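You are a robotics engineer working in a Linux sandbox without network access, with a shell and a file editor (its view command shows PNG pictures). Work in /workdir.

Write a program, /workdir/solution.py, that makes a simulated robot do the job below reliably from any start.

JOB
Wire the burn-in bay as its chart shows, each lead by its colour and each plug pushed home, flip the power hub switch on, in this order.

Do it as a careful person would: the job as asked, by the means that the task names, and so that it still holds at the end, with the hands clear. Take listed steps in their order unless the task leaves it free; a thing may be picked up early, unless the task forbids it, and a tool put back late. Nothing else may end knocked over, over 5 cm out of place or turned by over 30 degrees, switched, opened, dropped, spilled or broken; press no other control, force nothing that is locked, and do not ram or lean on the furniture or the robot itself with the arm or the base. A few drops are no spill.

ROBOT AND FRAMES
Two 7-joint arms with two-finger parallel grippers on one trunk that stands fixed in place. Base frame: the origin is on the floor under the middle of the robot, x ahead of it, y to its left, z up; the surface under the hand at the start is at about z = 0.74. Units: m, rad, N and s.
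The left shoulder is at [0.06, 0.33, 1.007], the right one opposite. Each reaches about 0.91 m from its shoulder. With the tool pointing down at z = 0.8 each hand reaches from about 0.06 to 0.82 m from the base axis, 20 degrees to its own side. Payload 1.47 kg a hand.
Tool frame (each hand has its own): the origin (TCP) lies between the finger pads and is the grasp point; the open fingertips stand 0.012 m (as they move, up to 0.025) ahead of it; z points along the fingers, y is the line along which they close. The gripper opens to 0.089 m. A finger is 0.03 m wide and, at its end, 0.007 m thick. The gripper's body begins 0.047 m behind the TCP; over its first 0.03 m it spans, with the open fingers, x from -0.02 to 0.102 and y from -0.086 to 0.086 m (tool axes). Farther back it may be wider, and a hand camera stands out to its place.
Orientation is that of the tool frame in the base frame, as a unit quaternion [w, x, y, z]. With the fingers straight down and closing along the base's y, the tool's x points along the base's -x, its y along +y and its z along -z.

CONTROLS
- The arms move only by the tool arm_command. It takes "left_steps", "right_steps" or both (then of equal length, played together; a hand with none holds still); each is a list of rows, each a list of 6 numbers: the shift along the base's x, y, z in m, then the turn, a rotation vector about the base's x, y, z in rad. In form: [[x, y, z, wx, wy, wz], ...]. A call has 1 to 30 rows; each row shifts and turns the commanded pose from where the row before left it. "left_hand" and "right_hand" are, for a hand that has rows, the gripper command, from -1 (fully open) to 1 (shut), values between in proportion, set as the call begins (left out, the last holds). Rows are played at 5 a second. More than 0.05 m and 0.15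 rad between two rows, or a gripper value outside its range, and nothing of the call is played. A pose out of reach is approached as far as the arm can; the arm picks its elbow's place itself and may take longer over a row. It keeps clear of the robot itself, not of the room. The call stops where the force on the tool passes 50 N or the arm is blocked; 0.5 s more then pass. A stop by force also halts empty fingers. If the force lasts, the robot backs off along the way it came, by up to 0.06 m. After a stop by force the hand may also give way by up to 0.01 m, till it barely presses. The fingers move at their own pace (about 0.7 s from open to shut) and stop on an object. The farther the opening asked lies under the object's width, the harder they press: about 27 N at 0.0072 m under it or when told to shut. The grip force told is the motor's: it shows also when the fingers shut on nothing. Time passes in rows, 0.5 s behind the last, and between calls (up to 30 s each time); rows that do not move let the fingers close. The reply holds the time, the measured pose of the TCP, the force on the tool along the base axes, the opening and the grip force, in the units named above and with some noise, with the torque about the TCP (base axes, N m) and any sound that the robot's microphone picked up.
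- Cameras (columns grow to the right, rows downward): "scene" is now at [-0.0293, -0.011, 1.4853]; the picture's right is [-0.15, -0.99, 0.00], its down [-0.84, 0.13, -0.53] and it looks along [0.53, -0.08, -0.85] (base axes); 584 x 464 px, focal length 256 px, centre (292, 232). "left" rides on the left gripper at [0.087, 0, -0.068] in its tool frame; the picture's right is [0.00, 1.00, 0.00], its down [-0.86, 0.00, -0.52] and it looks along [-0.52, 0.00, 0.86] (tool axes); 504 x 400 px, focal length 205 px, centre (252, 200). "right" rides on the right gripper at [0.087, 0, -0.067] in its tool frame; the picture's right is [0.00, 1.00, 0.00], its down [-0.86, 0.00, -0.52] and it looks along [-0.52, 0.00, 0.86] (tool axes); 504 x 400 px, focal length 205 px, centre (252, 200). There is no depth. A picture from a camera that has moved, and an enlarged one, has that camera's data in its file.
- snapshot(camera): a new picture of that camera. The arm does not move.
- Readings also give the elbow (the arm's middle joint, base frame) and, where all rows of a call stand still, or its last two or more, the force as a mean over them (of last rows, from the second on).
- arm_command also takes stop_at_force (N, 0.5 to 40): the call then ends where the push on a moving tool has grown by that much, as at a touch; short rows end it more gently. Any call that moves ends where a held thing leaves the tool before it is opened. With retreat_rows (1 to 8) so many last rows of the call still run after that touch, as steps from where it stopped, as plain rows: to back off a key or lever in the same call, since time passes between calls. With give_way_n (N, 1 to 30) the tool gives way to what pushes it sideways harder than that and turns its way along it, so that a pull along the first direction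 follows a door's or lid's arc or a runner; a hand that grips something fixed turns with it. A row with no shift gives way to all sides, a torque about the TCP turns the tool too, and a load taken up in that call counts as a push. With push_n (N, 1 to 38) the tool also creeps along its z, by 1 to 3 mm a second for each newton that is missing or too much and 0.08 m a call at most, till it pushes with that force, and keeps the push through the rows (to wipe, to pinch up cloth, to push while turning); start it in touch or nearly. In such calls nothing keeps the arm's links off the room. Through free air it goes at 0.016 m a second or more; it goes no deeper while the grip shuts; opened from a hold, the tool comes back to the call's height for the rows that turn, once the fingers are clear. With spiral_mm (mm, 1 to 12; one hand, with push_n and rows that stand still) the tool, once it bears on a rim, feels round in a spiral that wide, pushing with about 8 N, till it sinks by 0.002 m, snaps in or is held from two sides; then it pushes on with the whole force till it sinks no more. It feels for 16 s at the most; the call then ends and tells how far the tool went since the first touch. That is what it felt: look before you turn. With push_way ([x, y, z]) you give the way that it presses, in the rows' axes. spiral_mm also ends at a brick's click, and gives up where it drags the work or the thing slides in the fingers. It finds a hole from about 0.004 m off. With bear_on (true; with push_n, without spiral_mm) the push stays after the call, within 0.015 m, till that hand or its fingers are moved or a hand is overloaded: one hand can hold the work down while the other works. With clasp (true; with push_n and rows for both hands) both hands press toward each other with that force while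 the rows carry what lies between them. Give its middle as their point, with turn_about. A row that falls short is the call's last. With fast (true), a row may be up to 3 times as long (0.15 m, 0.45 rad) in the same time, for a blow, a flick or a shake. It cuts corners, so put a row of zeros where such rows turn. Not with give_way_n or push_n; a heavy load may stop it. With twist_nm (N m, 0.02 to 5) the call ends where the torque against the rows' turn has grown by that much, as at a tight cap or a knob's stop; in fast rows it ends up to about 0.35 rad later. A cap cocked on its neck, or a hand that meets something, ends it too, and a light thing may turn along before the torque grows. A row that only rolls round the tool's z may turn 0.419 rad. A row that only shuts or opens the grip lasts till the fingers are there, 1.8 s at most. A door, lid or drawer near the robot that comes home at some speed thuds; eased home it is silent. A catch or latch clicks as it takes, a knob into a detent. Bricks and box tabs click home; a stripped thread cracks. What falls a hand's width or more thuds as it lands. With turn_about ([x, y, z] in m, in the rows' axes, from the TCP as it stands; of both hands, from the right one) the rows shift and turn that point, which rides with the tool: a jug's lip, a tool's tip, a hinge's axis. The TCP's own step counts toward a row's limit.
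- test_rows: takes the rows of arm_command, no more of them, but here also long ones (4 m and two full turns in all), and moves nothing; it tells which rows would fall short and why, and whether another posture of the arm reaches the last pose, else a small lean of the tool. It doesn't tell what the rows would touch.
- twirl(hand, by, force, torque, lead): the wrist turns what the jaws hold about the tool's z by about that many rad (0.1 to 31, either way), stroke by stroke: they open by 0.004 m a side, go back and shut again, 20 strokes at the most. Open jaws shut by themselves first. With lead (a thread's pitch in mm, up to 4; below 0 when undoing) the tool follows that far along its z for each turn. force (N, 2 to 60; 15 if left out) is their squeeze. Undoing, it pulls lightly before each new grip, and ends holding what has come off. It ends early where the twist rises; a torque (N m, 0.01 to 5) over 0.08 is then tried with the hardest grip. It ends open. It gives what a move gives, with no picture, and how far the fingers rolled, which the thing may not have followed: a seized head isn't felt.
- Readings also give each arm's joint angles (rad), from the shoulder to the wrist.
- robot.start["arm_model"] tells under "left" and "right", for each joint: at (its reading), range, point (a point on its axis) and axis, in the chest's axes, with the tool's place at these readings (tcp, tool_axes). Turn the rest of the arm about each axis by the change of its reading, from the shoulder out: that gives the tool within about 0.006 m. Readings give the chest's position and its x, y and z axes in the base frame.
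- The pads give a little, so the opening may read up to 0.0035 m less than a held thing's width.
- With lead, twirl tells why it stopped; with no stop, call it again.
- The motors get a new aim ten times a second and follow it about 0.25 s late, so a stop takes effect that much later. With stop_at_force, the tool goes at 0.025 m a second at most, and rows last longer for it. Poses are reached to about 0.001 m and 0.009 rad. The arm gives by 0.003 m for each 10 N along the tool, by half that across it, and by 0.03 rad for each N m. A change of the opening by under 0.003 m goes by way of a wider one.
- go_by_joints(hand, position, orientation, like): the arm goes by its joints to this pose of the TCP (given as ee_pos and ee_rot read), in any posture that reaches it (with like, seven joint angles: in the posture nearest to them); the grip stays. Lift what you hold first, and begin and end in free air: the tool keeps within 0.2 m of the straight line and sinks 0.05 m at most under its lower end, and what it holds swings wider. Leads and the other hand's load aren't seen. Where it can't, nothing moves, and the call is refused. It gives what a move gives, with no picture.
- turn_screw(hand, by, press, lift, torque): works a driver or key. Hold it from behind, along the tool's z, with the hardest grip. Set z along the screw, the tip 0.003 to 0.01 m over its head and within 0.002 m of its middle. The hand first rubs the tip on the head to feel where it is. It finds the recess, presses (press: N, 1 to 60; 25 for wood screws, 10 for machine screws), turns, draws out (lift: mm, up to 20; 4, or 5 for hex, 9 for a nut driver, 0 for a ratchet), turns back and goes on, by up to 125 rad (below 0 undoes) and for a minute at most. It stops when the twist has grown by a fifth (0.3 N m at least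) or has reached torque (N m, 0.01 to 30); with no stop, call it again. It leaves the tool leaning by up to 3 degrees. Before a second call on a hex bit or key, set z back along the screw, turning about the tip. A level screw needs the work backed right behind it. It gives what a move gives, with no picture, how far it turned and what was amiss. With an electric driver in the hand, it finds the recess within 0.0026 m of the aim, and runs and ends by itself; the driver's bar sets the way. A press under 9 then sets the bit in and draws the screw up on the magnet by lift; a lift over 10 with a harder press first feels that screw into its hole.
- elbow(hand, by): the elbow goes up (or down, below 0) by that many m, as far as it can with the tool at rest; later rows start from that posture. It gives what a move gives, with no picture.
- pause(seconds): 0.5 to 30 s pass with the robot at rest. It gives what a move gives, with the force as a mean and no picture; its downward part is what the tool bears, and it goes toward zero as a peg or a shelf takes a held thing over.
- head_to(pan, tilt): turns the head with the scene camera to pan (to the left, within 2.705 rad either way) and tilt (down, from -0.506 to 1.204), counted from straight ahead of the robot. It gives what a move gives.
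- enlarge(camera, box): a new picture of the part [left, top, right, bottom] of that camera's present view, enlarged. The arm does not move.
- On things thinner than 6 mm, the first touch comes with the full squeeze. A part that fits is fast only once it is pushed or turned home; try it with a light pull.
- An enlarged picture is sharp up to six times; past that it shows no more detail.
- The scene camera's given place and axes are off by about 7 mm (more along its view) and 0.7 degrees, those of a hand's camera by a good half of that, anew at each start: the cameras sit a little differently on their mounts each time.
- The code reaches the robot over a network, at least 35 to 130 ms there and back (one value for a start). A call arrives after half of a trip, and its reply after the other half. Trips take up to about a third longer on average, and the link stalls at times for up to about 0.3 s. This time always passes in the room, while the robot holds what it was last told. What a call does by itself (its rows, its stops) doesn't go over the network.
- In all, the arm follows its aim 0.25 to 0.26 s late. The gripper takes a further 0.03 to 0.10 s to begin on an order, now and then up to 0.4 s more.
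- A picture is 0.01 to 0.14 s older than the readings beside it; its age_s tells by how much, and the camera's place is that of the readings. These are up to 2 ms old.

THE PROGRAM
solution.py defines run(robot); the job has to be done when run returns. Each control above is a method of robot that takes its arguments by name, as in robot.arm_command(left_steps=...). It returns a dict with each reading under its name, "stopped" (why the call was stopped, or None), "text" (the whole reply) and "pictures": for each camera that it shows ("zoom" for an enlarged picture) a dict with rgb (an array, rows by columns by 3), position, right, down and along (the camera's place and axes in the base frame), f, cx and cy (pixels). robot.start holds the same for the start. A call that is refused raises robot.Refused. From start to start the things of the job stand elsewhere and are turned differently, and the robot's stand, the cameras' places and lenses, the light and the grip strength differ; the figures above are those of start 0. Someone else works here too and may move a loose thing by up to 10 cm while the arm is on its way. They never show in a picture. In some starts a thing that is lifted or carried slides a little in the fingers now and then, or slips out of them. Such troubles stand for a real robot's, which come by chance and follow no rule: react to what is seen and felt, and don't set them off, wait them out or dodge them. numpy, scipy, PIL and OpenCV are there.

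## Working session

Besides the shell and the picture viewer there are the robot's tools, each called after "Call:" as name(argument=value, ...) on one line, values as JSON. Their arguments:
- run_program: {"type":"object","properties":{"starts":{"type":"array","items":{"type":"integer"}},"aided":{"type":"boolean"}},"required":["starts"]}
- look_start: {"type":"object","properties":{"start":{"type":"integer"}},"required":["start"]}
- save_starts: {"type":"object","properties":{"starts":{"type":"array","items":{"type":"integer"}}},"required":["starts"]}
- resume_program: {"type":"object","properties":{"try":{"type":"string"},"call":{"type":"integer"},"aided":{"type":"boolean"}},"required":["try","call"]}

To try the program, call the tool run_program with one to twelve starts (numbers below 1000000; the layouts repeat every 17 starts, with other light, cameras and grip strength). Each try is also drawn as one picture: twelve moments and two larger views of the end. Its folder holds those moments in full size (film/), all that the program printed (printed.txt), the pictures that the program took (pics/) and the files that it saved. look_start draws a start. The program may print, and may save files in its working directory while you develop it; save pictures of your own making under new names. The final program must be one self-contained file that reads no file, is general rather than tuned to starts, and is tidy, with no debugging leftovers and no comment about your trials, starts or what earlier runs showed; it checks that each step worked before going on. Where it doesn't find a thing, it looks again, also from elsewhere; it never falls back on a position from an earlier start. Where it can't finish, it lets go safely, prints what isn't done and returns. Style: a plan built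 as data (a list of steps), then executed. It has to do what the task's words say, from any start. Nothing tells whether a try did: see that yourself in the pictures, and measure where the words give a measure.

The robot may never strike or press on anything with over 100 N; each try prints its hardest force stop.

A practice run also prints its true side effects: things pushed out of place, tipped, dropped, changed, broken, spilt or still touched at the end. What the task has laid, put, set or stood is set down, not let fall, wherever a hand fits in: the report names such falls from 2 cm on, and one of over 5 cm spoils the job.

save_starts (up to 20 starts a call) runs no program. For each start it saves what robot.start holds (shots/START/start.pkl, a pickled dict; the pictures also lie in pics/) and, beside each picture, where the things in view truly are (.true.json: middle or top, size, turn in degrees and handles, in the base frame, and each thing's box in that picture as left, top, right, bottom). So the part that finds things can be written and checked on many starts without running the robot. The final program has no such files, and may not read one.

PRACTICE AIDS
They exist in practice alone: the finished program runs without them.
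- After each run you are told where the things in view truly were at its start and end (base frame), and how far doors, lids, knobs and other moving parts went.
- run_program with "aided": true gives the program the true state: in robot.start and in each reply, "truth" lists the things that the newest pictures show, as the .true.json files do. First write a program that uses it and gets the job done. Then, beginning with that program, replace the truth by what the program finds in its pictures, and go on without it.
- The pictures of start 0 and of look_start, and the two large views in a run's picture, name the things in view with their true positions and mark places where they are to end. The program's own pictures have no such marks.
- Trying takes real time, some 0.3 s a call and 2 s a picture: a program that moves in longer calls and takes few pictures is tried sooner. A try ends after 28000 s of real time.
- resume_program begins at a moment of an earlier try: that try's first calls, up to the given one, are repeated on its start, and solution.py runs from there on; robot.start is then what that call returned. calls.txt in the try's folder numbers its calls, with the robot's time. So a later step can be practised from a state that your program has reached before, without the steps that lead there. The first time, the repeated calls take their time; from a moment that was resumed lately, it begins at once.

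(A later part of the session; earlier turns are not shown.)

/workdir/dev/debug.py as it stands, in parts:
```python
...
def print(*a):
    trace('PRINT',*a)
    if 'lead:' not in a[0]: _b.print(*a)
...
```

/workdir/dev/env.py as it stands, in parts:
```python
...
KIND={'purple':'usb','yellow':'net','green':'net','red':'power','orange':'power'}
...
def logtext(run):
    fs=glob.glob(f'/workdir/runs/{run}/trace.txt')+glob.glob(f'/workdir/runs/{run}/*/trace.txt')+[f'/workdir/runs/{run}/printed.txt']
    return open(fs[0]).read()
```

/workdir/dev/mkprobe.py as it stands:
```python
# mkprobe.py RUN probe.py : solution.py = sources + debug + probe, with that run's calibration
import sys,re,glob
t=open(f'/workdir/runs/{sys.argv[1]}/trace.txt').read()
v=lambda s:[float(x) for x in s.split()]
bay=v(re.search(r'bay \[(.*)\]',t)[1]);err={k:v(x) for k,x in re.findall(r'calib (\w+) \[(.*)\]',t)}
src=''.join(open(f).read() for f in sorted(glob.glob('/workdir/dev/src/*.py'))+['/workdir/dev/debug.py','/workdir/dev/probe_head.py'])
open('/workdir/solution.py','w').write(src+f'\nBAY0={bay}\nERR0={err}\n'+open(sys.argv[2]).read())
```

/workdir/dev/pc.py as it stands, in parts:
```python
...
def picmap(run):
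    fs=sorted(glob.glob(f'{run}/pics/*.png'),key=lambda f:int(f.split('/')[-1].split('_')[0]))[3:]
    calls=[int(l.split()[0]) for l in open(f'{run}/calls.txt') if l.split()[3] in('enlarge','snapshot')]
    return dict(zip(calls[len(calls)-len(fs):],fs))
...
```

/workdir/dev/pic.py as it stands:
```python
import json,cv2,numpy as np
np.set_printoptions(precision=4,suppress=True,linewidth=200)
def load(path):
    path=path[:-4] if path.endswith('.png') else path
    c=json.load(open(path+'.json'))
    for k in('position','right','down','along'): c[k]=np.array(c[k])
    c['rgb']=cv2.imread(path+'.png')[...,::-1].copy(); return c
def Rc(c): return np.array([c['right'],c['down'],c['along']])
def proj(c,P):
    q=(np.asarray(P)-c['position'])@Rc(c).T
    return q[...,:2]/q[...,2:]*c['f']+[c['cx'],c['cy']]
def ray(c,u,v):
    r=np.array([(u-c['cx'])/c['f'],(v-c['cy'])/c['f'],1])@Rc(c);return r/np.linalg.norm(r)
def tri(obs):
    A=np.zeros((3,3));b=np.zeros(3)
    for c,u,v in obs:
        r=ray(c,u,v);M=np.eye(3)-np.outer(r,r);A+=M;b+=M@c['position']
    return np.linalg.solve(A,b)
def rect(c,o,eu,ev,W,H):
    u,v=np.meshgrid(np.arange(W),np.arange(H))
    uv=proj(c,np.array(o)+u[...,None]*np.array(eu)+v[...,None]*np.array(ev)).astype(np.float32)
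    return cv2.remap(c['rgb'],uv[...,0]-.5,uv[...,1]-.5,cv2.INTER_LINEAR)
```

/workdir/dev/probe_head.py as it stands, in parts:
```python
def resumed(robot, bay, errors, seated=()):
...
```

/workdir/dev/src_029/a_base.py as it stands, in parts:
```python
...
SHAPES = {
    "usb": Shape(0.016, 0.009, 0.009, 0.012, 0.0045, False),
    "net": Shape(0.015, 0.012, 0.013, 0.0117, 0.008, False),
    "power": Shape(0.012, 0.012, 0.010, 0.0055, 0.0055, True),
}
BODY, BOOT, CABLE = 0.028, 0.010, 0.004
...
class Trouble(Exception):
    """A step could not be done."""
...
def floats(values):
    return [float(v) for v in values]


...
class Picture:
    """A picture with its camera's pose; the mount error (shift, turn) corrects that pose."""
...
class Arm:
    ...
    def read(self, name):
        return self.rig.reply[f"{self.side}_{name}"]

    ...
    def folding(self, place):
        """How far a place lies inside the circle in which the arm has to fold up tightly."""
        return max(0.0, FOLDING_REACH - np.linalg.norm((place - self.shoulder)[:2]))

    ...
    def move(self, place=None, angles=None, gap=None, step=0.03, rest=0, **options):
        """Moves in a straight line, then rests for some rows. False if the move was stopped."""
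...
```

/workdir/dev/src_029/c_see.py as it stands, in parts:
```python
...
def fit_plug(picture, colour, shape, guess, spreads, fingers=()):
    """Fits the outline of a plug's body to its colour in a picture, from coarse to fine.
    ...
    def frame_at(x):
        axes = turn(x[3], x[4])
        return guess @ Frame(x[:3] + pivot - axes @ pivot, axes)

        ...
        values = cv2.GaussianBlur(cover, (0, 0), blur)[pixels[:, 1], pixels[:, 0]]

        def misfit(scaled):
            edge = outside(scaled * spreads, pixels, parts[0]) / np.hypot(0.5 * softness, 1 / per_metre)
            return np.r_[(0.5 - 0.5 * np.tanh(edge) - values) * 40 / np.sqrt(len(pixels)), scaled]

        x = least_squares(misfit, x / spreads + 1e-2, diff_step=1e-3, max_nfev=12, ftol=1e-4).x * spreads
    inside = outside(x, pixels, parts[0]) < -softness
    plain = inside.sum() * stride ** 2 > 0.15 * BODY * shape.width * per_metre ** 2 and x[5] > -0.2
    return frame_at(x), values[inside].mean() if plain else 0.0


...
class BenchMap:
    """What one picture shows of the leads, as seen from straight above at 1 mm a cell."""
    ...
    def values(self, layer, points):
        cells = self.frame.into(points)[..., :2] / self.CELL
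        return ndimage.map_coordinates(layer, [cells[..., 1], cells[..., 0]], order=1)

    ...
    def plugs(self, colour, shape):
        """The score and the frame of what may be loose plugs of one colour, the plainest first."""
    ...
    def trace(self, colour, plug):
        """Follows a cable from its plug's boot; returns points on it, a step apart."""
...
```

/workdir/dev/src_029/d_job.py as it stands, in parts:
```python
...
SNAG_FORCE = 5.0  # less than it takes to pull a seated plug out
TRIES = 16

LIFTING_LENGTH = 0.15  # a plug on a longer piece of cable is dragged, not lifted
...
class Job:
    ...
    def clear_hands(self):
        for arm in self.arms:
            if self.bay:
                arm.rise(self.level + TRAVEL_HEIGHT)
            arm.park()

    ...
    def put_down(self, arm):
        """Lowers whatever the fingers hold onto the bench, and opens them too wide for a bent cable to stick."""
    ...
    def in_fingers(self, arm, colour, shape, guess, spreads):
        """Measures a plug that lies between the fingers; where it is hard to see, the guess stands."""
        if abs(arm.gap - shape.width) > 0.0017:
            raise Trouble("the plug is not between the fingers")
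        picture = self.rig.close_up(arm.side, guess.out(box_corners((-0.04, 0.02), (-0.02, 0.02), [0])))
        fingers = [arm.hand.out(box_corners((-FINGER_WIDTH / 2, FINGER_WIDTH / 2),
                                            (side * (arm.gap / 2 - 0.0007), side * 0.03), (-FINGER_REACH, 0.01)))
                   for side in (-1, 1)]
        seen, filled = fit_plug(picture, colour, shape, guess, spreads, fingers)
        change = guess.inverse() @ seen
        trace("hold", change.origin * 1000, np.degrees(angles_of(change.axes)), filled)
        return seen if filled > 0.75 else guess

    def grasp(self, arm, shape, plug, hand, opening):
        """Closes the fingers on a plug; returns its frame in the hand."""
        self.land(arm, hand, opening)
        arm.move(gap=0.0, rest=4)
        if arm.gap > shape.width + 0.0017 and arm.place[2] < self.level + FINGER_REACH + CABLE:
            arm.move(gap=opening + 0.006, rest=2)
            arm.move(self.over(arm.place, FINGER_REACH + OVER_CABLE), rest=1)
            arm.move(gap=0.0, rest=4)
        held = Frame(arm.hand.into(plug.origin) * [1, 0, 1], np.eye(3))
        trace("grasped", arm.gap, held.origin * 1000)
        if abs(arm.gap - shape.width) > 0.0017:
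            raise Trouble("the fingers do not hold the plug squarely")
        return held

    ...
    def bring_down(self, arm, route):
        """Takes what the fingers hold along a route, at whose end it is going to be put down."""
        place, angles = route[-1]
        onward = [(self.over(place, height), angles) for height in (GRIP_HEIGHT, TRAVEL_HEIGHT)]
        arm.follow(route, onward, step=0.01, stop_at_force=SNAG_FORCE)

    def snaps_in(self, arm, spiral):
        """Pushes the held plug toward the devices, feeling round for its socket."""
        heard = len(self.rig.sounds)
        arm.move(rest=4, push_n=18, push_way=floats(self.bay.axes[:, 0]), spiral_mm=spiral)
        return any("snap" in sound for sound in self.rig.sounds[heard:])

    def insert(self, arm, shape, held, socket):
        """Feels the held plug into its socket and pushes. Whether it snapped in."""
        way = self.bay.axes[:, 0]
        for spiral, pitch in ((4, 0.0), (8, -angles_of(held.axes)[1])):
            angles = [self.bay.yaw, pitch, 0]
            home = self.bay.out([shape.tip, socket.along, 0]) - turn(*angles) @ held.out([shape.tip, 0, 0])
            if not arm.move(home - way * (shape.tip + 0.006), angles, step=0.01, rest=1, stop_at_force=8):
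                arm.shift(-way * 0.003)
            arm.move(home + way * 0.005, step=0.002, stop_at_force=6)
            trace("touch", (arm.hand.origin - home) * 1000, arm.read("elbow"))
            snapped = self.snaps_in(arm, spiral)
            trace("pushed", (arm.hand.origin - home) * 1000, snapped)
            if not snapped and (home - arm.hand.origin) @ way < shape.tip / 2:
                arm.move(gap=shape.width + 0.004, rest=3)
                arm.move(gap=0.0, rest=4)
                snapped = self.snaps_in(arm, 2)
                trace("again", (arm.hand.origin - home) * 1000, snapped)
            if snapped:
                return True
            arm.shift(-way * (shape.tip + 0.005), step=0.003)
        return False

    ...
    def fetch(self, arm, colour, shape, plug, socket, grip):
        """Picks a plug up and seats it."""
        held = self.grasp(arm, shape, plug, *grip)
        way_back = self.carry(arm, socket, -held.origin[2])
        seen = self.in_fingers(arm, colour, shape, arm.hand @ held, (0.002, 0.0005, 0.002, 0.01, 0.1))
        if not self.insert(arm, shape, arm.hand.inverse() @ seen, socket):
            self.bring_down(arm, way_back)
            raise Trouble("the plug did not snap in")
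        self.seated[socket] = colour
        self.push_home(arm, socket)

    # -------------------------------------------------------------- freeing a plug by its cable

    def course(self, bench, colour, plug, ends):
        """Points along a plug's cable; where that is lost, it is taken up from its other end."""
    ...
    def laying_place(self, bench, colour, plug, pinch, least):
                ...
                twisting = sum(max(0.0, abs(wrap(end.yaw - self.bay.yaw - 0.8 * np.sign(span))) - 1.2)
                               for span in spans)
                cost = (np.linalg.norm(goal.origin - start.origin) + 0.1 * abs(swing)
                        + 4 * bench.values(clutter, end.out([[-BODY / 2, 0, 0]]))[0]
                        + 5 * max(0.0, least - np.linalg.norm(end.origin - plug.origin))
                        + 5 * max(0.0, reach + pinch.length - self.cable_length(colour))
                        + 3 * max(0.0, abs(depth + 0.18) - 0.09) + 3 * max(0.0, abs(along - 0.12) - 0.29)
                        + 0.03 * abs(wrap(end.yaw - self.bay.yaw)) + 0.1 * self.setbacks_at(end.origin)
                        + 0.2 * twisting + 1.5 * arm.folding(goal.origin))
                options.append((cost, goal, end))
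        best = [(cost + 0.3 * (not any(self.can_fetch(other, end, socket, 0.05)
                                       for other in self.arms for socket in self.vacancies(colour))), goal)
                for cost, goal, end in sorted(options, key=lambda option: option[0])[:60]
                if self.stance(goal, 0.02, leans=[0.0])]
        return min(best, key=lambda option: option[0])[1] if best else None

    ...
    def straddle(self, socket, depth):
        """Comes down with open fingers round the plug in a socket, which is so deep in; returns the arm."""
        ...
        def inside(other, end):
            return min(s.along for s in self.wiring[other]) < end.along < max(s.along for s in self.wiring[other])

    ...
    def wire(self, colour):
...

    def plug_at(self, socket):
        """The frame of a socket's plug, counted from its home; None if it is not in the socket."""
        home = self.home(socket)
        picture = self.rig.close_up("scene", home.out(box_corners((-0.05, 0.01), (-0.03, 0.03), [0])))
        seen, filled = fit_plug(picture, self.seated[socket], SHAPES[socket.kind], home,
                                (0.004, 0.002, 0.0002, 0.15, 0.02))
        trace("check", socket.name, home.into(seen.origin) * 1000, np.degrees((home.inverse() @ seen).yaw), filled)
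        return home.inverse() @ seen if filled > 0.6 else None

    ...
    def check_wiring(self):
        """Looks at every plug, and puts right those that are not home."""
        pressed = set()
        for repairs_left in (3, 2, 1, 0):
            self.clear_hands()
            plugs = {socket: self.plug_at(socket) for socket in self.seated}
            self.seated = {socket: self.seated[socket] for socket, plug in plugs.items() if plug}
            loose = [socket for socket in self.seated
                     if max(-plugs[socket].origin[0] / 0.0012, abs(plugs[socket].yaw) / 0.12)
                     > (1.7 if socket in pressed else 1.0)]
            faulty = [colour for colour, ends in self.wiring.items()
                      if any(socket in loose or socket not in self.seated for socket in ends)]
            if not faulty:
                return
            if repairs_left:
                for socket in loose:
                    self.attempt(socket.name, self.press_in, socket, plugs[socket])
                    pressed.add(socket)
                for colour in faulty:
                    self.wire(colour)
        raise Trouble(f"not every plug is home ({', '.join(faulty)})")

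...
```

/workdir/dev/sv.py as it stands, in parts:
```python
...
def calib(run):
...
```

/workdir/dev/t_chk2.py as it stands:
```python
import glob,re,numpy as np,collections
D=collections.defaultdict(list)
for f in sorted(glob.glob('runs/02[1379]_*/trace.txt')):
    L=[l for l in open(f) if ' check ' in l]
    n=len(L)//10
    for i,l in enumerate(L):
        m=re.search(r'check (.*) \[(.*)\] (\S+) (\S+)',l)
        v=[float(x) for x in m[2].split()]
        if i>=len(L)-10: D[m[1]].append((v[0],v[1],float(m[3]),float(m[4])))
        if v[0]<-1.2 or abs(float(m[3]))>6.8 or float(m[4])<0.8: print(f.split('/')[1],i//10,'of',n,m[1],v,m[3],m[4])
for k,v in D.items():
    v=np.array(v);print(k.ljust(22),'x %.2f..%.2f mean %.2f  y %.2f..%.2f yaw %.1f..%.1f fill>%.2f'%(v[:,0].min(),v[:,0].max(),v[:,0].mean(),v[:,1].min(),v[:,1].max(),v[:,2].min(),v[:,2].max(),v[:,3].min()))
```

```bash
cd /workdir && sed -i "s/if ' check ' in l\]/if 's] check ' in l]/" dev/t_chk2.py && python dev/t_chk2.py
```

```text
021_start19 0 of 2 white computer NET [-2.121, -0.077, -0.172] 0.6754 0.9869
021_start25 1 of 2 power hub A [-2.446, 0.319, 0.172] -0.1372 0.9953
021_start25 2 of 2 power hub A [-1.528, 0.372, 0.053] -0.4301 0.9962
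021_start32 0 of 2 white computer 12 V [-1.201, 0.179, 0.173] -0.5634 0.9774
027_start63 0 of 2 network switch 3 [-5.706, -0.327, -0.052] -3.7628 0.0
029_start69 0 of 3 white computer 12 V [-1.779, 0.178, 0.07] 0.5791 0.9673
029_start69 1 of 3 white computer 12 V [-4.126, 0.696, 0.184] -2.161 0.9692
029_start69 2 of 3 power hub A [-2.128, 0.334, 0.225] -1.8452 0.9954
029_start69 2 of 3 white computer 12 V [-1.319, 0.375, 0.197] -0.2409 0.9662
029_start69 3 of 3 power hub A [-1.661, 0.202, 0.197] -0.3665 0.9949
029_start69 3 of 3 white computer 12 V [-1.292, 0.362, 0.195] -0.2785 0.9665
029_start80 0 of 2 drive dock USB [-0.105, -3.229, 0.097] -8.4252 0.9373
drive dock USB         x 0.18..1.36 mean 0.69  y -0.16..1.96 yaw -0.3..1.6 fill>0.97
black computer USB     x 0.24..1.50 mean 0.82  y 0.08..1.11 yaw -0.7..0.9 fill>0.97
black computer NET     x 0.01..0.68 mean 0.39  y -0.07..0.76 yaw -0.0..1.1 fill>0.96
network switch 1       x -0.40..0.55 mean 0.18  y -0.37..0.46 yaw -0.7..0.4 fill>0.97
white computer NET     x -0.76..0.88 mean 0.40  y -0.44..0.37 yaw -3.1..0.1 fill>0.98
network switch 3       x -0.26..0.93 mean 0.29  y -0.52..0.23 yaw -0.6..1.7 fill>0.94
black computer 12 V    x -0.45..0.57 mean -0.01  y -0.17..0.61 yaw -0.7..1.0 fill>0.98
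power hub A            x -1.66..0.15 mean -0.47  y -0.09..0.44 yaw -0.8..1.1 fill>0.98
white computer 12 V    x -1.29..-0.06 mean -0.37  y -0.12..0.46 yaw -0.5..1.9 fill>0.96
power hub C            x -1.00..0.33 mean -0.02  y -0.15..0.28 yaw -1.0..1.6 fill>0.96
```

```bash
cd /workdir && cat dev/sv2.py | head -40; python dev/sv2.py 029_start80 78 103 136 242
```

```text
# sv2.py run call call ... run call ... : rectified views (several runs)
import sys
a=sys.argv[1:];sys.argv=sys.argv[:1]
src=open('/workdir/dev/sv.py').read().split("if __name__")[0];exec(src)
ims=[];S=0.0018
for t in a:
    if not t.isdigit(): run=t;bay,err=calib(run);pm=picmap('/workdir/runs/'+run);continue
    k=max(q for q in pm if q<=int(t));p=Picture(load(pm[k][:-4]),'scene',err['scene'])
    pts=plane_grid(Frame(bay.out([0,0,-0.034]),bay.axes),[0,-1,0],[-1,0,0],np.arange(-0.45,0.28,S),np.arange(-0.04,0.44,S))
    im=(255*(p.sample(pts)/255)**0.8).astype(np.uint8)[...,::-1].copy();cv2.putText(im,run.split('start')[1]+':'+str(k),(4,im.shape[0]-8),0,0.6,(0,255,255),2);ims.append(im)
k=min(4,len(ims))
while len(ims)%k: ims.append(ims[0]*0)
cv2.imwrite('/workdir/dev/g.png',np.vstack([np.hstack(ims[i:i+k]) for i in range(0,len(ims),k)]))
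```

View /workdir/dev/g.png

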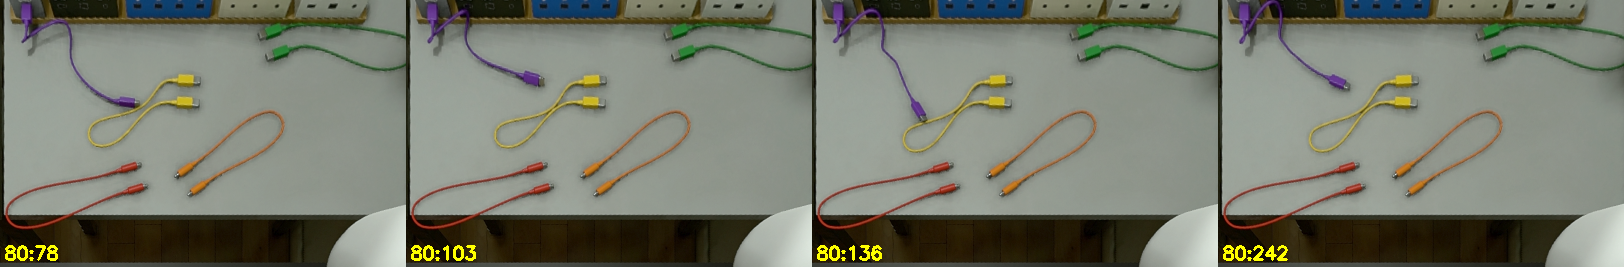

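```bash
cd /workdir && cat dev/pc.py; grep -n "green" runs/027_start63/trace.txt | cut -c1-150 | sed -n 1,60p; python dev/pc.py 029_start80 81 106 176 201
```

```text
# pc.py run call... : montage of the pictures taken at these calls
import sys,glob,cv2,numpy as np
def picmap(run):
    fs=sorted(glob.glob(f'{run}/pics/*.png'),key=lambda f:int(f.split('/')[-1].split('_')[0]))[3:]
    calls=[int(l.split()[0]) for l in open(f'{run}/calls.txt') if l.split()[3] in('enlarge','snapshot')]
    return dict(zip(calls[len(calls)-len(fs):],fs))
if __name__=='__main__':
    ims=[]
    for a in sys.argv[1:]:
        if not a.isdigit(): pm=picmap('/workdir/runs/'+a);continue
        k=max(c for c in pm if c<=int(a));im=cv2.imread(pm[k])
        im=cv2.resize(im,(454,360),interpolation=cv2.INTER_AREA);cv2.putText(im,str(k),(4,18),0,0.6,(0,255,255),2);ims.append(im)
    k=min(4,len(ims))
    while len(ims)%k: ims.append(ims[0]*0)
    cv2.imwrite('/workdir/dev/g.png',np.vstack([np.hstack(ims[i:i+k]) for i in range(0,len(ims),k)]))
52:[156 376s] green 4 [-0.059 -0.042 -0.032] 110.0388 white computer NET right 0
57:[175 420s] green 2 [-0.098 -0.08  -0.032] 45.0388 white computer NET right 0
59:[178 424s]   true green plug [ 0.494 -0.258  0.746] 48 90 in hand [  20.981    4.799 -114.131]
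63:[182 430s] PRINT green lead: the fingers came down on something
64:[186 434s] green 2 [-0.127 -0.068 -0.032] 60.0388 white computer NET right 0
65:[189 437s]   true green plug [ 0.47  -0.249  0.746] 55 90 in hand [  18.262   -5.21  -115.037]
70:[194 443s] PRINT green lead: the fingers came down on something
71:[198 448s] green 2 [-0.097 -0.079 -0.032] 45.0388 white computer NET right 1
75:[217 492s] green 3 [-0.084 -0.122 -0.032] 30.0388 white computer NET right 0
77:[220 495s]   true green plug [ 0.509 -0.303  0.746] 31 90 in hand [  16.609    2.338 -115.258]
80:[230 511s]   true green plug [ 0.503 -0.314  0.779] 0 90 in hand [ 18.3    -0.016 -21.5  ]
87:[243 537s] green 1 [-0.079 -0.052 -0.032] 30.0388 network switch 3 right 0
89:[246 540s]   true green plug [ 0.513 -0.231  0.746] 33 90 in hand [  17.247    0.147 -115.909]
92:[256 566s]   true green plug [ 0.503 -0.049  0.78 ] 0 90 in hand [ 18.958  -0.317 -20.839]
177:[430 980s] green 3 [-0.016  0.083 -0.032] 80.0388 network switch 3 right 0
182:[449 1049s] green 1 [-0.414  0.046 -0.036] 108.9896 network switch 3 right 0
191:[469 1108s] green 3 [-0.469 -0.011 -0.036] 133.6288 network switch 3 right 0
198:[489 1167s] green 2 [-0.352  0.039 -0.032] 175.0388 network switch 3 left 0
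199:[492 1171s]   true green plug [ 0.264 -0.143  0.748] -2 90 in hand [  -3.971    0.859 -111.01 ]
202:[499 1180s] PRINT green lead: the fingers do not hold the plug squarely
204:[507 1187s] green 2 [-0.352  0.037 -0.032] -179.9612 network switch 3 left 1
208:[526 1217s] green 1 [-0.276  0.083 -0.032] 175.0388 network switch 3 right 0
210:[529 1222s]   true green plug [ 0.338 -0.098  0.748] -7 90 in hand [  -2.518   -0.158 -112.796]
214:[534 1228s] PRINT green lead: the fingers do not hold the plug squarely
215:[541 1236s] green 1 [-0.277  0.085 -0.032] 170.0388 network switch 3 right 1
218:[560 1269s] green 2 [-0.278  0.023 -0.032] 175.0388 network switch 3 left 0
219:[563 1273s]   true green plug [ 0.313 -0.161  0.747] -161 90 in hand [  21.953    5.25  -114.992]
220:[563 1273s] PRINT green lead: no plug lies where one seemed to
221:[566 1277s] green 2 [-0.278  0.023 -0.032] 175.0388 network switch 3 left 3
225:[585 1308s] green 2 [-0.236  0.054 -0.032] 175.0388 network switch 3 right 0
226:[588 1312s]   true green plug [ 0.361 -0.136  0.747] -114 90 in hand [  14.818    9.584 -113.78 ]
230:[593 1319s] PRINT green lead: the fingers do not hold the plug squarely
231:[600 1327s] green 3 [-0.236  0.058 -0.032] 170.0388 network switch 3 right 1
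235:[619 1358s] green 2 [-0.277  0.058 -0.032] 170.0388 network switch 3 left 0
236:[622 1361s]   true green plug [ 0.333 -0.133  0.747] -53 90 in hand [   3.788    9.609 -112.382]
237:[622 1363s] PRINT green lead: no plug lies where one seemed to
238:[625 1369s] green 2 [-0.277  0.058 -0.032] 170.0388 network switch 3 left 3
242:[644 1404s] green 3 [-0.24   0.087 -0.032] 170.0388 network switch 3 right 0
243:[647 1409s]   true green plug [ 0.373 -0.103  0.747] -39 90 in hand [  -3.719    6.942 -115.294]
244:[647 1411s] PRINT green lead: no plug lies where one seemed to
245:[650 1415s] green 3 [-0.24   0.087 -0.032] 170.0388 network switch 3 right 3
249:[669 1457s] green 1 [-0.277  0.121 -0.032] 160.0388 network switch 3 right 0
251:[672 1461s]   true green plug [ 0.336 -0.066  0.749] -20 90 in hand [  -1.873    1.146 -110.807]
254:[676 1470s] PRINT green lead: the fingers do not hold the plug squarely
264:[692 1490s] green 1 [-0.279  0.119 -0.032] 160.0388 network switch 3 right 0
266:[695 1493s]   true green plug [ 0.335 -0.069  0.749] -21 90 in hand [  -0.45    -1.889 -109.7  ]
269:[705 1516s]   true green plug [ 0.477 -0.05   0.783] -179 90 in hand [ -7.167  -0.409 -16.573]
275:[716 1589s] PRINT green lead: the plug did not snap in
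276:[724 1603s] green 1 [-0.273  0.116 -0.032] 150.0388 network switch 3 right 1
280:[743 1640s] green 1 [-0.275  0.168 -0.032] 130.0388 network switch 3 right 0
282:[746 1643s]   true green plug [ 0.333 -0.031  0.746] -49 90 in hand [  -4.948    1.947 -112.208]
285:[756 1662s]   true green plug [ 0.476 -0.05   0.778] -180 90 in hand [ -7.558   0.149 -20.416]
```

View /workdir/dev/g.png

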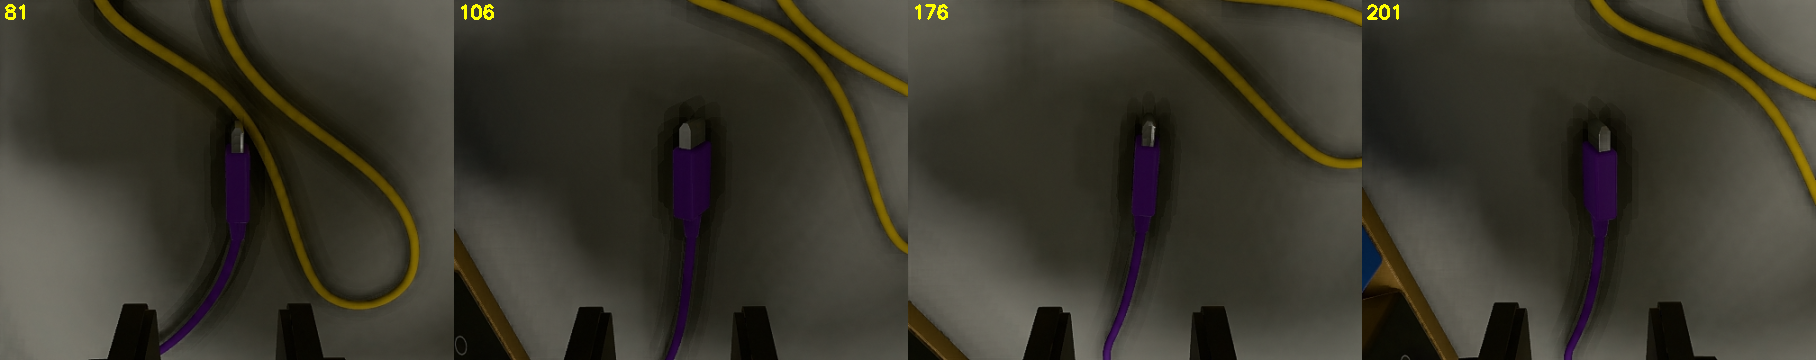

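```bash
cd /workdir && cat dev/t_plan.py; sed -n 1,30p dev/sv.py
```

```text
# offline: plan a tow on a survey.  t_plan.py run,call,colour,wired,least ...   (wired: initials of wired leads, digit = this lead's seated end)
exec(open('/workdir/dev/env.py').read())
from pc import picmap
from sv import calib
trace=lambda *a:print(*a)
class R:
    start=pickle.load(open('/workdir/shots/0/start.pkl','rb'))
W={'purple':(0,1),'yellow':(2,4),'green':(6,12),'red':(3,8),'orange':(10,13)}
ims=[]
for spec in sys.argv[1:]:
    run,c,col,wired,least=spec.split(',');job=Job(R());job.bay,err=calib(run);pm=picmap('/workdir/runs/'+run)
    job.wiring={k:[SOCKETS[i] for i in v] for k,v in W.items()}
    job.seated={s:k for k in W if k[0] in wired for s in job.wiring[k]}
    for ch in wired:
        if ch.isdigit(): job.seated[job.wiring[col][int(ch)]]=col
    k=max(q for q in pm if q<=int(c));b=BenchMap(Picture(load(pm[k][:-4]),'scene',err['scene']),job.bay,job.seated)
    socks=job.vacancies(col);sh=SHAPES[KIND[col]];job.survey=lambda:b;_,ps=job.find_plugs(col,sh)
    print(spec,[(round(float(s),2),job.bay.into(q.origin)[:2]) for s,q in ps])
    plug,sock,arm=job.choose(b,col,ps,socks,sh);t0=time.time()
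    ends=[p for _,p in ps[:len(socks)]]+[job.home(s) for s in job.anchors(col)]
    for pinch in job.pinches(b,col,plug,ends,float(least))[:8]:
        goal=job.laying_place(b,col,plug,pinch,max(float(least),0.04))
        if goal: break
    else:
        print('  no hold');ims.append(drawmap(b,[plug],[job.course(b,col,plug,ends)])[...,::-1]);continue
    print('  ',job.bay.into(plug.origin),sock.name,arm.side,'tow',round(pinch.length,3),pinch.lifted,job.bay.into(pinch.frame.origin),pinch.arm.side,job.bay.into(goal.origin),round(time.time()-t0,1));T=goal@pinch.frame.inverse()
    end=T@plug if pinch.lifted else dragged(pinch.points,goal.origin)
    ims.append(drawmap(b,[pinch.frame@Frame([0.014,0,0],np.eye(3)),goal@Frame([0.014,0,0],np.eye(3)),end],[job.course(b,col,plug,ends)])[...,::-1])
while len(ims)%2: ims.append(ims[0]*0)
cv2.imwrite('/workdir/dev/g.png',np.vstack([np.hstack(ims[i:i+2]) for i in range(0,len(ims),2)]))
# sv.py run [lo hi]: top-down rectified montage of scene surveys (call numbers lo..hi)
import sys,re
exec(open('/workdir/dev/env.py').read())
from pc import picmap
def calib(run):
    err={};bay=None
    for l in logtext(run).splitlines():
        m=re.match(r'.* sight (\w+) .*\[(.*)\] \[(.*)\]',l)
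        if m: err[m[1]]=np.array(m[3].split(),float)/1000;bay=Frame(np.array(m[2].split(),float)/1000,np.eye(3))
        m=re.match(r'.* calib (\w+) \[(.*)\]',l)
        if m: err[m[1]]=np.array(m[2].split(),float)/1000
        m=re.match(r'.* bay \[(.*)\]',l)
        if m: v=np.array(m[1].split(),float)/1000;bay=Frame(v[:3],turn(v[3]))
    return bay,err
if __name__=='__main__':
    run=sys.argv[1];bay,err=calib(run);pm=picmap('/workdir/runs/'+run)
    log=logtext(run)
    calls=[int(m) for m in re.findall(r'\[(\d+) \d+s\] (?:purple|yellow|green|red|orange) ',log)]
    if len(sys.argv)==4 and int(sys.argv[3])-int(sys.argv[2])>0 and 'x' not in sys.argv: calls=[c for c in calls if int(sys.argv[2])<=c<=int(sys.argv[3])]
    elif len(sys.argv)>2: calls=[int(a) for a in sys.argv[2:] if a.isdigit()]
    ims=[];S=0.00135
    for c in calls[:16]:
        k=max(q for q in pm if q<=c);p=Picture(load(pm[k][:-4]),'scene',err['scene'])
        pts=plane_grid(Frame(bay.out([0,0,-0.034]),bay.axes),[0,-1,0],[-1,0,0],np.arange(-0.45,0.28,S),np.arange(-0.04,0.37,S))
        im=(255*(p.sample(pts)/255)**0.8).astype(np.uint8)[...,::-1].copy();cv2.putText(im,str(k),(4,im.shape[0]-8),0,0.6,(0,255,255),2);ims.append(im)
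    k=min(3,len(ims))
    while len(ims)%k: ims.append(ims[0]*0)
    cv2.imwrite('/workdir/dev/g.png',np.vstack([np.hstack(ims[i:i+k]) for i in range(0,len(ims),k)]))
```

```bash
cd /workdir && cat > dev/t_side.py <<'E'
# offline: the close looks that ended in "no plug lies" or not square: does a side-lying outline fit?
exec(open('/workdir/dev/env.py').read())
from pc import picmap
from sv import calib
import re,glob
def on_side(s): return s._replace(width=s.height,height=s.width,tip_width=s.tip_height,tip_height=s.tip_width)
for run in sorted(glob.glob('/workdir/runs/02[379]_*')):
    run=run.split('/')[-1];log=open(f'/workdir/runs/{run}/trace.txt').read().splitlines()
    bay,err=calib(run);pm=picmap('/workdir/runs/'+run);last=None
    for i,l in enumerate(log):
        m=re.match(r'\[(\d+) \S+ (purple|yellow|green|red|orange) \d+ \[(.*?)\] (\S+) .* (left|right) \d',l)
        if m: last=m
        m=re.match(r'\[(\d+) \S+ PRINT (\w+) lead: no plug lies',l)
        if m and m[2] in('purple','yellow','green'):
            side=last[5];col=m[2];k=max(q for q in pm if q<=int(m[1]));sh=SHAPES[KIND[col]]
            b=BenchMap(Picture(load(pm[k][:-4]),side,err[side]),bay,{})
            true=[x[x.index('true'):][:60] for x in log[i-1:i] if 'true' in x]
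            print(run,k,col,true)
            for sc,seen in b.plugs(col,sh):
                o=[]
                for s in (sh,on_side(sh)):
                    f,fill=fit_plug(b.picture,col,s,seen,(0.004,0.004,0.0005,0.15,0.01));o.append((f.origin.round(4),round(float(fill),2)))
                print('    ',round(float(sc),2),o)
E
python dev/t_side.py
```

```text
027_start63 563 green ['true green plug [ 0.313 -0.161  0.747] -161 90 in hand [  21']
     1.23 [(array([ 0.3136, -0.1548,  0.7462]), 0.0), (array([ 0.3132, -0.1548,  0.7459]), 0.99)]
027_start63 622 green ['true green plug [ 0.333 -0.133  0.747] -53 90 in hand [   3.']
     1.23 [(array([ 0.3137, -0.1217,  0.7461]), 0.0), (array([ 0.3131, -0.1216,  0.7459]), 0.99)]
027_start63 647 green ['true green plug [ 0.373 -0.103  0.747] -39 90 in hand [  -3.']
     1.25 [(array([ 0.352 , -0.0924,  0.7461]), 0.0), (array([ 0.3515, -0.0923,  0.7459]), 0.99)]
029_start80 81 purple ['true purple plug [0.434 0.043 0.749] 175 87 in hand [   4.94']
     1.12 [(array([0.447 , 0.031 , 0.7448]), 0.0), (array([0.4469, 0.0294, 0.7447]), 0.99)]
029_start80 176 purple ['true purple plug [0.474 0.078 0.748] 62 90 in hand [  -4.624']
     1.12 [(array([0.4599, 0.0554, 0.7448]), 0.0), (array([0.4592, 0.0541, 0.7447]), 0.99)]
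029_start80 201 purple ['true purple plug [0.504 0.046 0.749] 75 90 in hand [  -8.53 ']
     1.24 [(array([0.497 , 0.0201, 0.7447]), 0.0), (array([0.4969, 0.0194, 0.7445]), 0.95)]
```

```bash
cd /workdir && python - <<'E'
import re
def sub(f,a,b):
    s=open(f).read();assert s.count(a)==1,(s.count(a),a);open(f,'w').write(s.replace(a,b))
c='dev/src/c_see.py';d='dev/src/d_job.py'
sub(c,'''    plain = inside.sum() * stride ** 2 > 0.15 * BODY * shape.width * per_metre ** 2 and x[5] > -0.2
    return frame_at(x), values[inside].mean() if plain else 0.0
''','''    in_view = inside.sum() * stride ** 2 > 0.15 * BODY * shape.width * per_metre ** 2
    stout = (1 + x[5]) * shape.width > 0.8 * shape.height
    return frame_at(x), values[inside].mean() if in_view and stout else 0.0
''')
sub(d,'''        if abs(arm.gap - shape.width) > 0.0017:
            raise Trouble("the plug is not between the fingers")
''','''        if abs(arm.gap - shape.width) > GAP_PLAY:
            raise Trouble("the plug is lost or lies on its side")
''')
sub(d,'''        if arm.gap > shape.width + 0.0017 and''','''        if arm.gap > shape.width + GAP_PLAY and''')
sub(d,'''        if abs(arm.gap - shape.width) > 0.0017:
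            raise Trouble("the fingers do not hold the plug squarely")
''','''        if not shape.height - GAP_PLAY < arm.gap < shape.width + GAP_PLAY:
            raise Trouble("the fingers do not hold the plug alone")
''')
sub(d,'''TRIES = 16
''','''GAP_PLAY = 0.0017  # how far the fingers' gap may read off the size of what they hold
TRIES = 16
''')
sub(d,'''        heard = len(self.rig.sounds)
        arm.move(rest=4, push_n=18, push_way=floats(self.bay.axes[:, 0]), spiral_mm=spiral)
        return any("snap" in sound for sound in self.rig.sounds[heard:])
''','''        arm.move(rest=4, push_n=18, push_way=floats(self.bay.axes[:, 0]), spiral_mm=spiral)
        return any("snap" in sound for sound in self.rig.sounds)
''')
sub(d,'''            angles = [self.bay.yaw, pitch, 0]
''','''            self.rig.sounds.clear()
            angles = [self.bay.yaw, pitch, 0]
''')
sub(d,'''        """Picks a plug up and seats it."""
''','''        """Picks a plug up and seats it.

        One that lies on its side is only taken before its socket, where the cable untwists it.
        """
''')
sub(d,'''            self.bring_down(arm, way_back)
            raise Trouble("the plug did not snap in")
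''','''            self.bring_down(arm, way_back)
            self.put_down(arm)
            self.clear_hands()
            stuck = self.plug_at(socket, colour)
            if not stuck or -stuck.origin[0] > shape.tip:
                raise Trouble("the plug did not snap in")
            arm = self.straddle(socket, stuck.origin[0])
''')
sub(d,'''    def plug_at(self, socket):''','''    def plug_at(self, socket, colour):''')
sub(d,'''fit_plug(picture, self.seated[socket], SHAPES[socket.kind], home,
                                (0.004, 0.002, 0.0002, 0.15, 0.02))''','''fit_plug(picture, colour, SHAPES[socket.kind], home, (0.004, 0.002, 0.0002, 0.15, 0.02))''')
sub(d,'''        pressed = set()
''','''        presses = Counter()
''')
sub(d,'''{socket: self.plug_at(socket) for socket in self.seated}''','''{socket: self.plug_at(socket, colour) for socket, colour in self.seated.items()}''')
sub(d,'''> (1.7 if socket in pressed else 1.0)]''','''> 1.0 + 0.6 * presses[socket]]''')
sub(d,'''                    pressed.add(socket)
''','''                    presses[socket] += 1
''')
sub(d,'1.5 * arm.folding(goal.origin)','0.9 * arm.folding(goal.origin)')
E
python dev/t_plan.py 029_start69,258,orange,pygr,0.104 | tail -2; grep -n "tow" runs/027_start66/trace.txt | cut -c1-150
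```

```text
029_start69,258,orange,pygr,0.104 [(1.24, array([-0.2346,  0.0885])), (1.2, array([-0.1746,  0.0955])), (0.88, array([-0.1576, -0.1155])), (0.87, array([-0.1911, -0.1157])), (0.81, array([-0.1436, -0.0858]))]
   [-0.2346  0.0885 -0.032 ] white computer 12 V right tow 0.19 False [-0.1986 -0.1007 -0.036 ] right [-0.28   0.38  -0.036] 0.2
8:[49 150s] tow 0.21 False [-0.045  0.411 -0.036] 50.8024 left [-0.22   0.41  -0.036] 50.8024
56:[172 408s] tow 0.218 False [-0.03  -0.249 -0.036] 77.084 right [-0.28  -0.07  -0.036] 77.084
80:[197 445s] tow 0.186 False [-0.125 -0.14  -0.036] 53.7954 right [-0.24  -0.16  -0.036] 53.7954
96:[237 515s] tow 0.138 True [-0.197 -0.139 -0.036] 30.9306 right [-0.22  -0.16  -0.036] 8.4306
```

```bash
cd /workdir && for w in 0.0 0.5 0.7; do sed -i "s/[0-9.]* \* arm.folding(goal.origin)/$w * arm.folding(goal.origin)/" dev/src/d_job.py; python dev/t_plan.py 029_start69,258,orange,pygr,0.104 027_start66,197,green,py,0 027_start66,237,green,py,0 | grep tow; done; sed -i "s/[0-9.]* \* arm.folding(goal.origin)/0.9 * arm.folding(goal.origin)/" dev/src/d_job.py;  python dev/t_plan.py 029_start69,258,orange,pygr,0.104 >/dev/null
```

```text
   [-0.2346  0.0885 -0.032 ] white computer 12 V right tow 0.19 False [-0.1986 -0.1007 -0.036 ] right [-0.28   0.38  -0.036] 0.2
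   [-0.043  -0.0425 -0.032 ] white computer NET right tow 0.122 True [-0.124 -0.138 -0.036] right [-0.18  -0.13  -0.036] 0.3
   [-0.091  -0.0499 -0.032 ] white computer NET right tow 0.138 True [-0.1965 -0.1387 -0.036 ] right [-0.22  -0.16  -0.036] 0.2
   [-0.2346  0.0885 -0.032 ] white computer 12 V right tow 0.19 False [-0.1986 -0.1007 -0.036 ] right [-0.28   0.38  -0.036] 0.2
   [-0.043  -0.0425 -0.032 ] white computer NET right tow 0.122 True [-0.124 -0.138 -0.036] right [-0.18  -0.13  -0.036] 0.3
   [-0.091  -0.0499 -0.032 ] white computer NET right tow 0.138 True [-0.1965 -0.1387 -0.036 ] right [-0.2   -0.07  -0.036] 0.3
   [-0.2346  0.0885 -0.032 ] white computer 12 V right tow 0.19 False [-0.1986 -0.1007 -0.036 ] right [-0.28   0.38  -0.036] 0.2
   [-0.043  -0.0425 -0.032 ] white computer NET right tow 0.122 True [-0.124 -0.138 -0.036] right [-0.14  -0.13  -0.036] 0.2
   [-0.091  -0.0499 -0.032 ] white computer NET right tow 0.138 True [-0.1965 -0.1387 -0.036 ] right [-0.2   -0.07  -0.036] 0.3
```

View /workdir/dev/g.png

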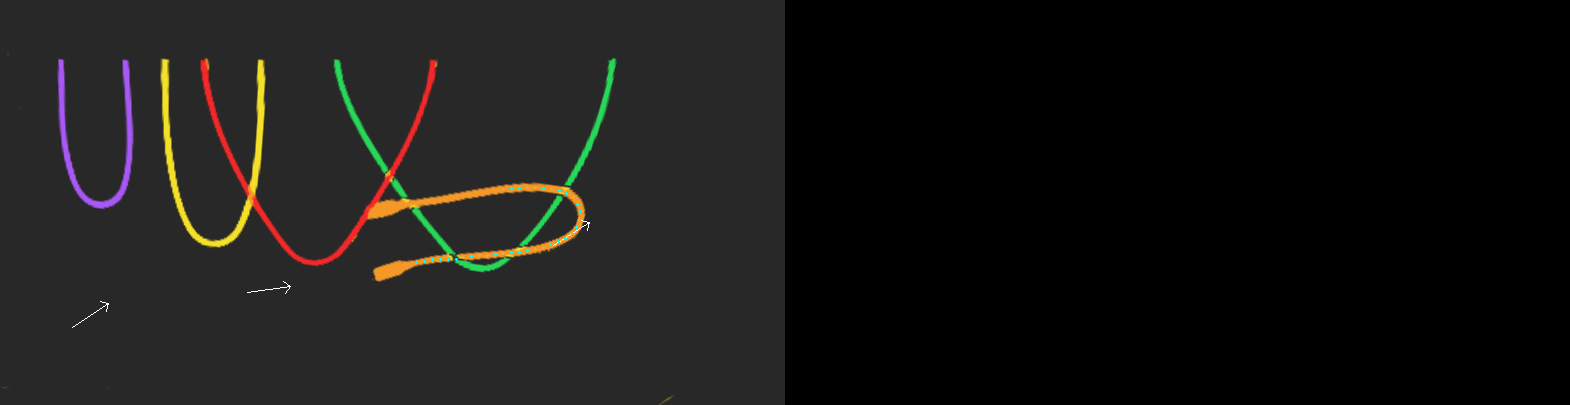

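```bash
cd /workdir && cat > dev/p8.py <<'E'
def run(robot):
    job, S = resumed(robot, BAY0, ERR0)
    job.seated = {S["drive dock USB"]: "purple"}
    job.wire("purple")
    job.clear_hands()
E
python dev/mkprobe.py 029_start80 dev/p8.py; sed -n 72,79p runs/029_start80/calls.txt; sed -n 483,490p runs/027_start63/calls.txt; sed -n 170,198p runs/027_start63/trace.txt | cut -c1-140
```

```text
72 138.1 s arm_command
73 139.6 s arm_command
74 140.4 s arm_command
75 143.4 s arm_command
76 144.6 s arm_command
77 146.3 s go_by_joints
78 146.4 s enlarge
79 150.0 s go_by_joints
483 1001.9 s arm_command
484 1003.1 s arm_command
485 1005.2 s arm_command
486 1009.0 s arm_command
487 1010.3 s arm_command
488 1012.4 s go_by_joints
489 1012.5 s enlarge
490 1017.4 s go_by_joints
[423 970s] check network switch 1 [ 0.573  0.24  -0.356] -0.226 0.9743
[424 971s] check white computer NET [ 0.581 -0.308 -0.312] -0.6955 0.9818
[425 972s] check network switch 3 [-5.706 -0.327 -0.052] -3.7628 0.0
[426 973s] check black computer 12 V [ 0.184  0.152 -0.084] 0.3464 0.9771
[427 974s] check power hub A [-0.411  0.282 -0.184] 0.156 0.9923
[428 975s] check white computer 12 V [ 0.068  0.109 -0.012] 0.7899 0.9641
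[429 975s] check power hub C [0.22  0.044 0.056] 0.7093 0.9655
[430 980s] green 3 [-0.016  0.083 -0.032] 80.0388 network switch 3 right 0
[430 980s] tow 0.206 False [-0.118 -0.05  -0.036] -19.7514 right [-0.28  -0.07  -0.036] -19.7514
[430 981s] travel right -0.295 [-1.391 -0.9    1.328  2.184  0.889  1.365 -0.101]
[437 998s] pinch 0.0026 [ 0.479 -0.224  0.766] 0.0 161.6189
[441 1022s] spare -0.3279 -0.295
[449 1049s] green 1 [-0.414  0.046 -0.036] 108.9896 network switch 3 right 0
[449 1050s] tow 0.226 False [-0.312 -0.144 -0.036] -14.2851 right [-0.16  -0.19  -0.036] -14.2851
[449 1050s] travel right -0.295 [-1.067 -1.399  0.8    2.776  0.789  1.657 -0.557]
[456 1065s] pinch 0.0032 [ 0.283 -0.319  0.766] 0.0 -78.3037
[457 1068s] spare -0.3601 -0.295
[458 1080s] spare -0.3641 -0.3333
[460 1085s] spare -0.3325 -0.3291
[461 1087s] spare -0.3462 -0.3496
[462 1090s] stop 4 stopped in row 2 (right hand): the force on the tool changed by as much as was asked; the 
[469 1108s] green 3 [-0.469 -0.011 -0.036] 133.6288 network switch 3 right 0
[469 1108s] tow 0.218 False [-0.309 -0.159 -0.036] -18.5823 right [-0.16   0.08  -0.036] -18.5823
[469 1108s] travel right -0.295 [-1.113 -1.362  0.8    2.771  0.779  1.625 -0.525]
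[476 1120s] pinch 0.0025 [ 0.287 -0.333  0.766] 0.0 -85.7472
[477 1123s] spare -0.4924 -0.295
[478 1141s] spare -0.3403 -0.295
[482 1149s] stop 4 stopped in row 2 (right hand): the force on the tool changed by as much as was asked; the 
[489 1167s] green 2 [-0.352  0.039 -0.032] 175.0388 network switch 3 left 0
```

Call:
resume_program(try="029_start80", call=77, aided=true)

```text
start 80: the program ran to its end; ended at 201 s after 32 calls; force stops 0; side effects: none; picture: runs/030_start80/film.png
truly, at the start (base frame, m): purple usb lead middle [0.532, 0.099, 0.742]; purple plug middle [0.468, 0.027, 0.745], turned 150.0 degrees; purple plug middle [0.503, 0.007, 0.744], turned 150.0 degrees; yellow network lead middle [0.426, 0.037, 0.743]; yellow plug middle [0.449, -0.063, 0.746], turned 177.0 degrees; yellow plug middle [0.489, -0.065, 0.746], turned 177.0 degrees; green network lead middle [0.557, -0.367, 0.742]; green plug middle [0.538, -0.231, 0.746], turned 19.0 degrees; green plug middle [0.576, -0.218, 0.746], turned 19.0 degrees; red power lead middle [0.275, 0.161, 0.742]; red plug middle [0.295, 0.027, 0.746], turned -163.0 degrees; red plug middle [0.333, 0.038, 0.746], turned -163.0 degrees; orange power lead middle [0.378, -0.167, 0.743]; orange plug middle [0.296, -0.085, 0.746], turned 35.0 degrees; orange plug middle [0.329, -0.062, 0.746], turned 35.0 degrees; power hub switch middle [0.647, -0.172, 0.813], slid to 0.0 (shut 0.0, open 0.016)
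truly, at the end (base frame, m): purple usb lead middle [0.558, 0.187, 0.764]; purple plug middle [0.581, 0.151, 0.778], turned -90.0 degrees; purple plug middle [0.58, 0.212, 0.779], turned -90.0 degrees; yellow network lead middle [0.426, 0.037, 0.743]; yellow plug middle [0.449, -0.063, 0.746], turned 177.0 degrees; yellow plug middle [0.489, -0.065, 0.746], turned 177.0 degrees; green network lead middle [0.557, -0.367, 0.742]; green plug middle [0.538, -0.231, 0.746], turned 19.0 degrees; green plug middle [0.576, -0.218, 0.746], turned 19.0 degrees; red power lead middle [0.275, 0.161, 0.742]; red plug middle [0.295, 0.027, 0.746], turned -163.0 degrees; red plug middle [0.333, 0.038, 0.746], turned -163.0 degrees; orange power lead middle [0.378, -0.167, 0.743]; orange plug middle [0.296, -0.085, 0.746], turned 35.0 degrees; orange plug middle [0.329, -0.062, 0.746], turned 35.0 degrees; pencil middle [0.635, 0.355, 0.744], turned 8.0 degrees
truly, parts that move: power hub switch slides from 0 (shut) to 16 (open) mm: 0 at the start, 0 to 0 on the way, 0 at the end
```

```bash
cd /workdir && cut -c1-160 runs/030_start80/trace.txt; cat > dev/p8.py <<'E'
def run(robot):
    job, S = resumed(robot, BAY0, ERR0, ("purple","yellow","green","red","orange"))
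    del job.seated[S["network switch 3"]]
    job.wire("green")
    job.clear_hands()
E
python dev/mkprobe.py 027_start63 dev/p8.py
```

```text
[3 73s] purple 4 [-0.133  0.196 -0.033] -120.1027 black computer USB left 0
[6 76s]   true purple plug [0.461 0.014 0.745] -120 90 in hand [  21.982   -1.437 -117.062]
[6 76s] seen [0.46  0.014 0.745] -119.3753 [0.027 0.026 0.   ] 0.0
[10 80s] grasped 0.0159 [ 18.915  -0.    -22.442]
[16 90s]   true purple plug [0.502 0.152 0.779] 0 90 in hand [ 18.689  -0.018 -22.226]
[16 90s] hold [-0.522 -0.709  0.35 ] [-0.271 -1.807  0.   ] 0.9996
[18 96s] touch [-5.675  0.042  0.343] [0.2151, 0.2369, 1.244]
[19 100s] pushed [ 1.525 -0.958  1.743] True
[22 103s] home [-21.663  -0.112  21.75 ] 0.0159
[23 104s] stop 16 stopped in row 7 (left hand): the force on the tool changed by as much as was asked; the c
[23 104s] home [-21.463  -0.112  21.85 ] 0.0159
```

Call:
resume_program(try="027_start63", call=488, aided=true)

```text
start 63: the program ran to its end; ended at 1061 s after 32 calls; force stops 0; side effects: none; picture: runs/031_start63/film.png
truly, at the start (base frame, m): purple usb lead middle [0.532, 0.099, 0.742]; purple plug middle [0.468, 0.027, 0.745], turned 150.0 degrees; purple plug middle [0.503, 0.007, 0.744], turned 150.0 degrees; yellow network lead middle [0.426, 0.037, 0.743]; yellow plug middle [0.449, -0.063, 0.746], turned 177.0 degrees; yellow plug middle [0.489, -0.065, 0.746], turned 177.0 degrees; green network lead middle [0.557, -0.367, 0.742]; green plug middle [0.538, -0.231, 0.746], turned 19.0 degrees; green plug middle [0.576, -0.218, 0.746], turned 19.0 degrees; red power lead middle [0.275, 0.161, 0.742]; red plug middle [0.295, 0.027, 0.746], turned -163.0 degrees; red plug middle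 [0.333, 0.038, 0.746], turned -163.0 degrees; orange power lead middle [0.378, -0.167, 0.743]; orange plug middle [0.296, -0.085, 0.746], turned 35.0 degrees; orange plug middle [0.329, -0.062, 0.746], turned 35.0 degrees; power hub switch middle [0.647, -0.172, 0.813], slid to 0.0 (shut 0.0, open 0.016)
truly, at the end (base frame, m): purple usb lead middle [0.501, 0.211, 0.762]; purple plug middle [0.58, 0.151, 0.779], turned -90.0 degrees; purple plug middle [0.58, 0.212, 0.778], turned -90.0 degrees; yellow network lead middle [0.477, 0.039, 0.76]; yellow plug middle [0.582, 0.022, 0.778], turned -90.0 degrees; yellow plug middle [0.582, 0.114, 0.778], turned -90.0 degrees; green network lead middle [0.454, -0.168, 0.757]; green plug middle [0.582, -0.05, 0.779], turned -90.0 degrees; green plug middle [0.582, -0.314, 0.778], turned -90.0 degrees; red power lead middle [0.457, -0.033, 0.757]; red plug middle [0.58, -0.142, 0.778], turned -91.0 degrees; red plug middle [0.581, 0.077, 0.778], turned -90.0 degrees; orange power lead middle [0.48, -0.289, 0.771]; orange plug middle [0.58, -0.351, 0.779], turned -90.0 degrees; orange plug middle [0.581, -0.219, 0.777], turned 85.0 degrees; pencil middle [0.635, 0.355, 0.744], turned 8.0 degrees
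truly, parts that move: power hub switch slides from 0 (shut) to 16 (open) mm: 0 at the start, 0 to 0 on the way, 0 at the end
```

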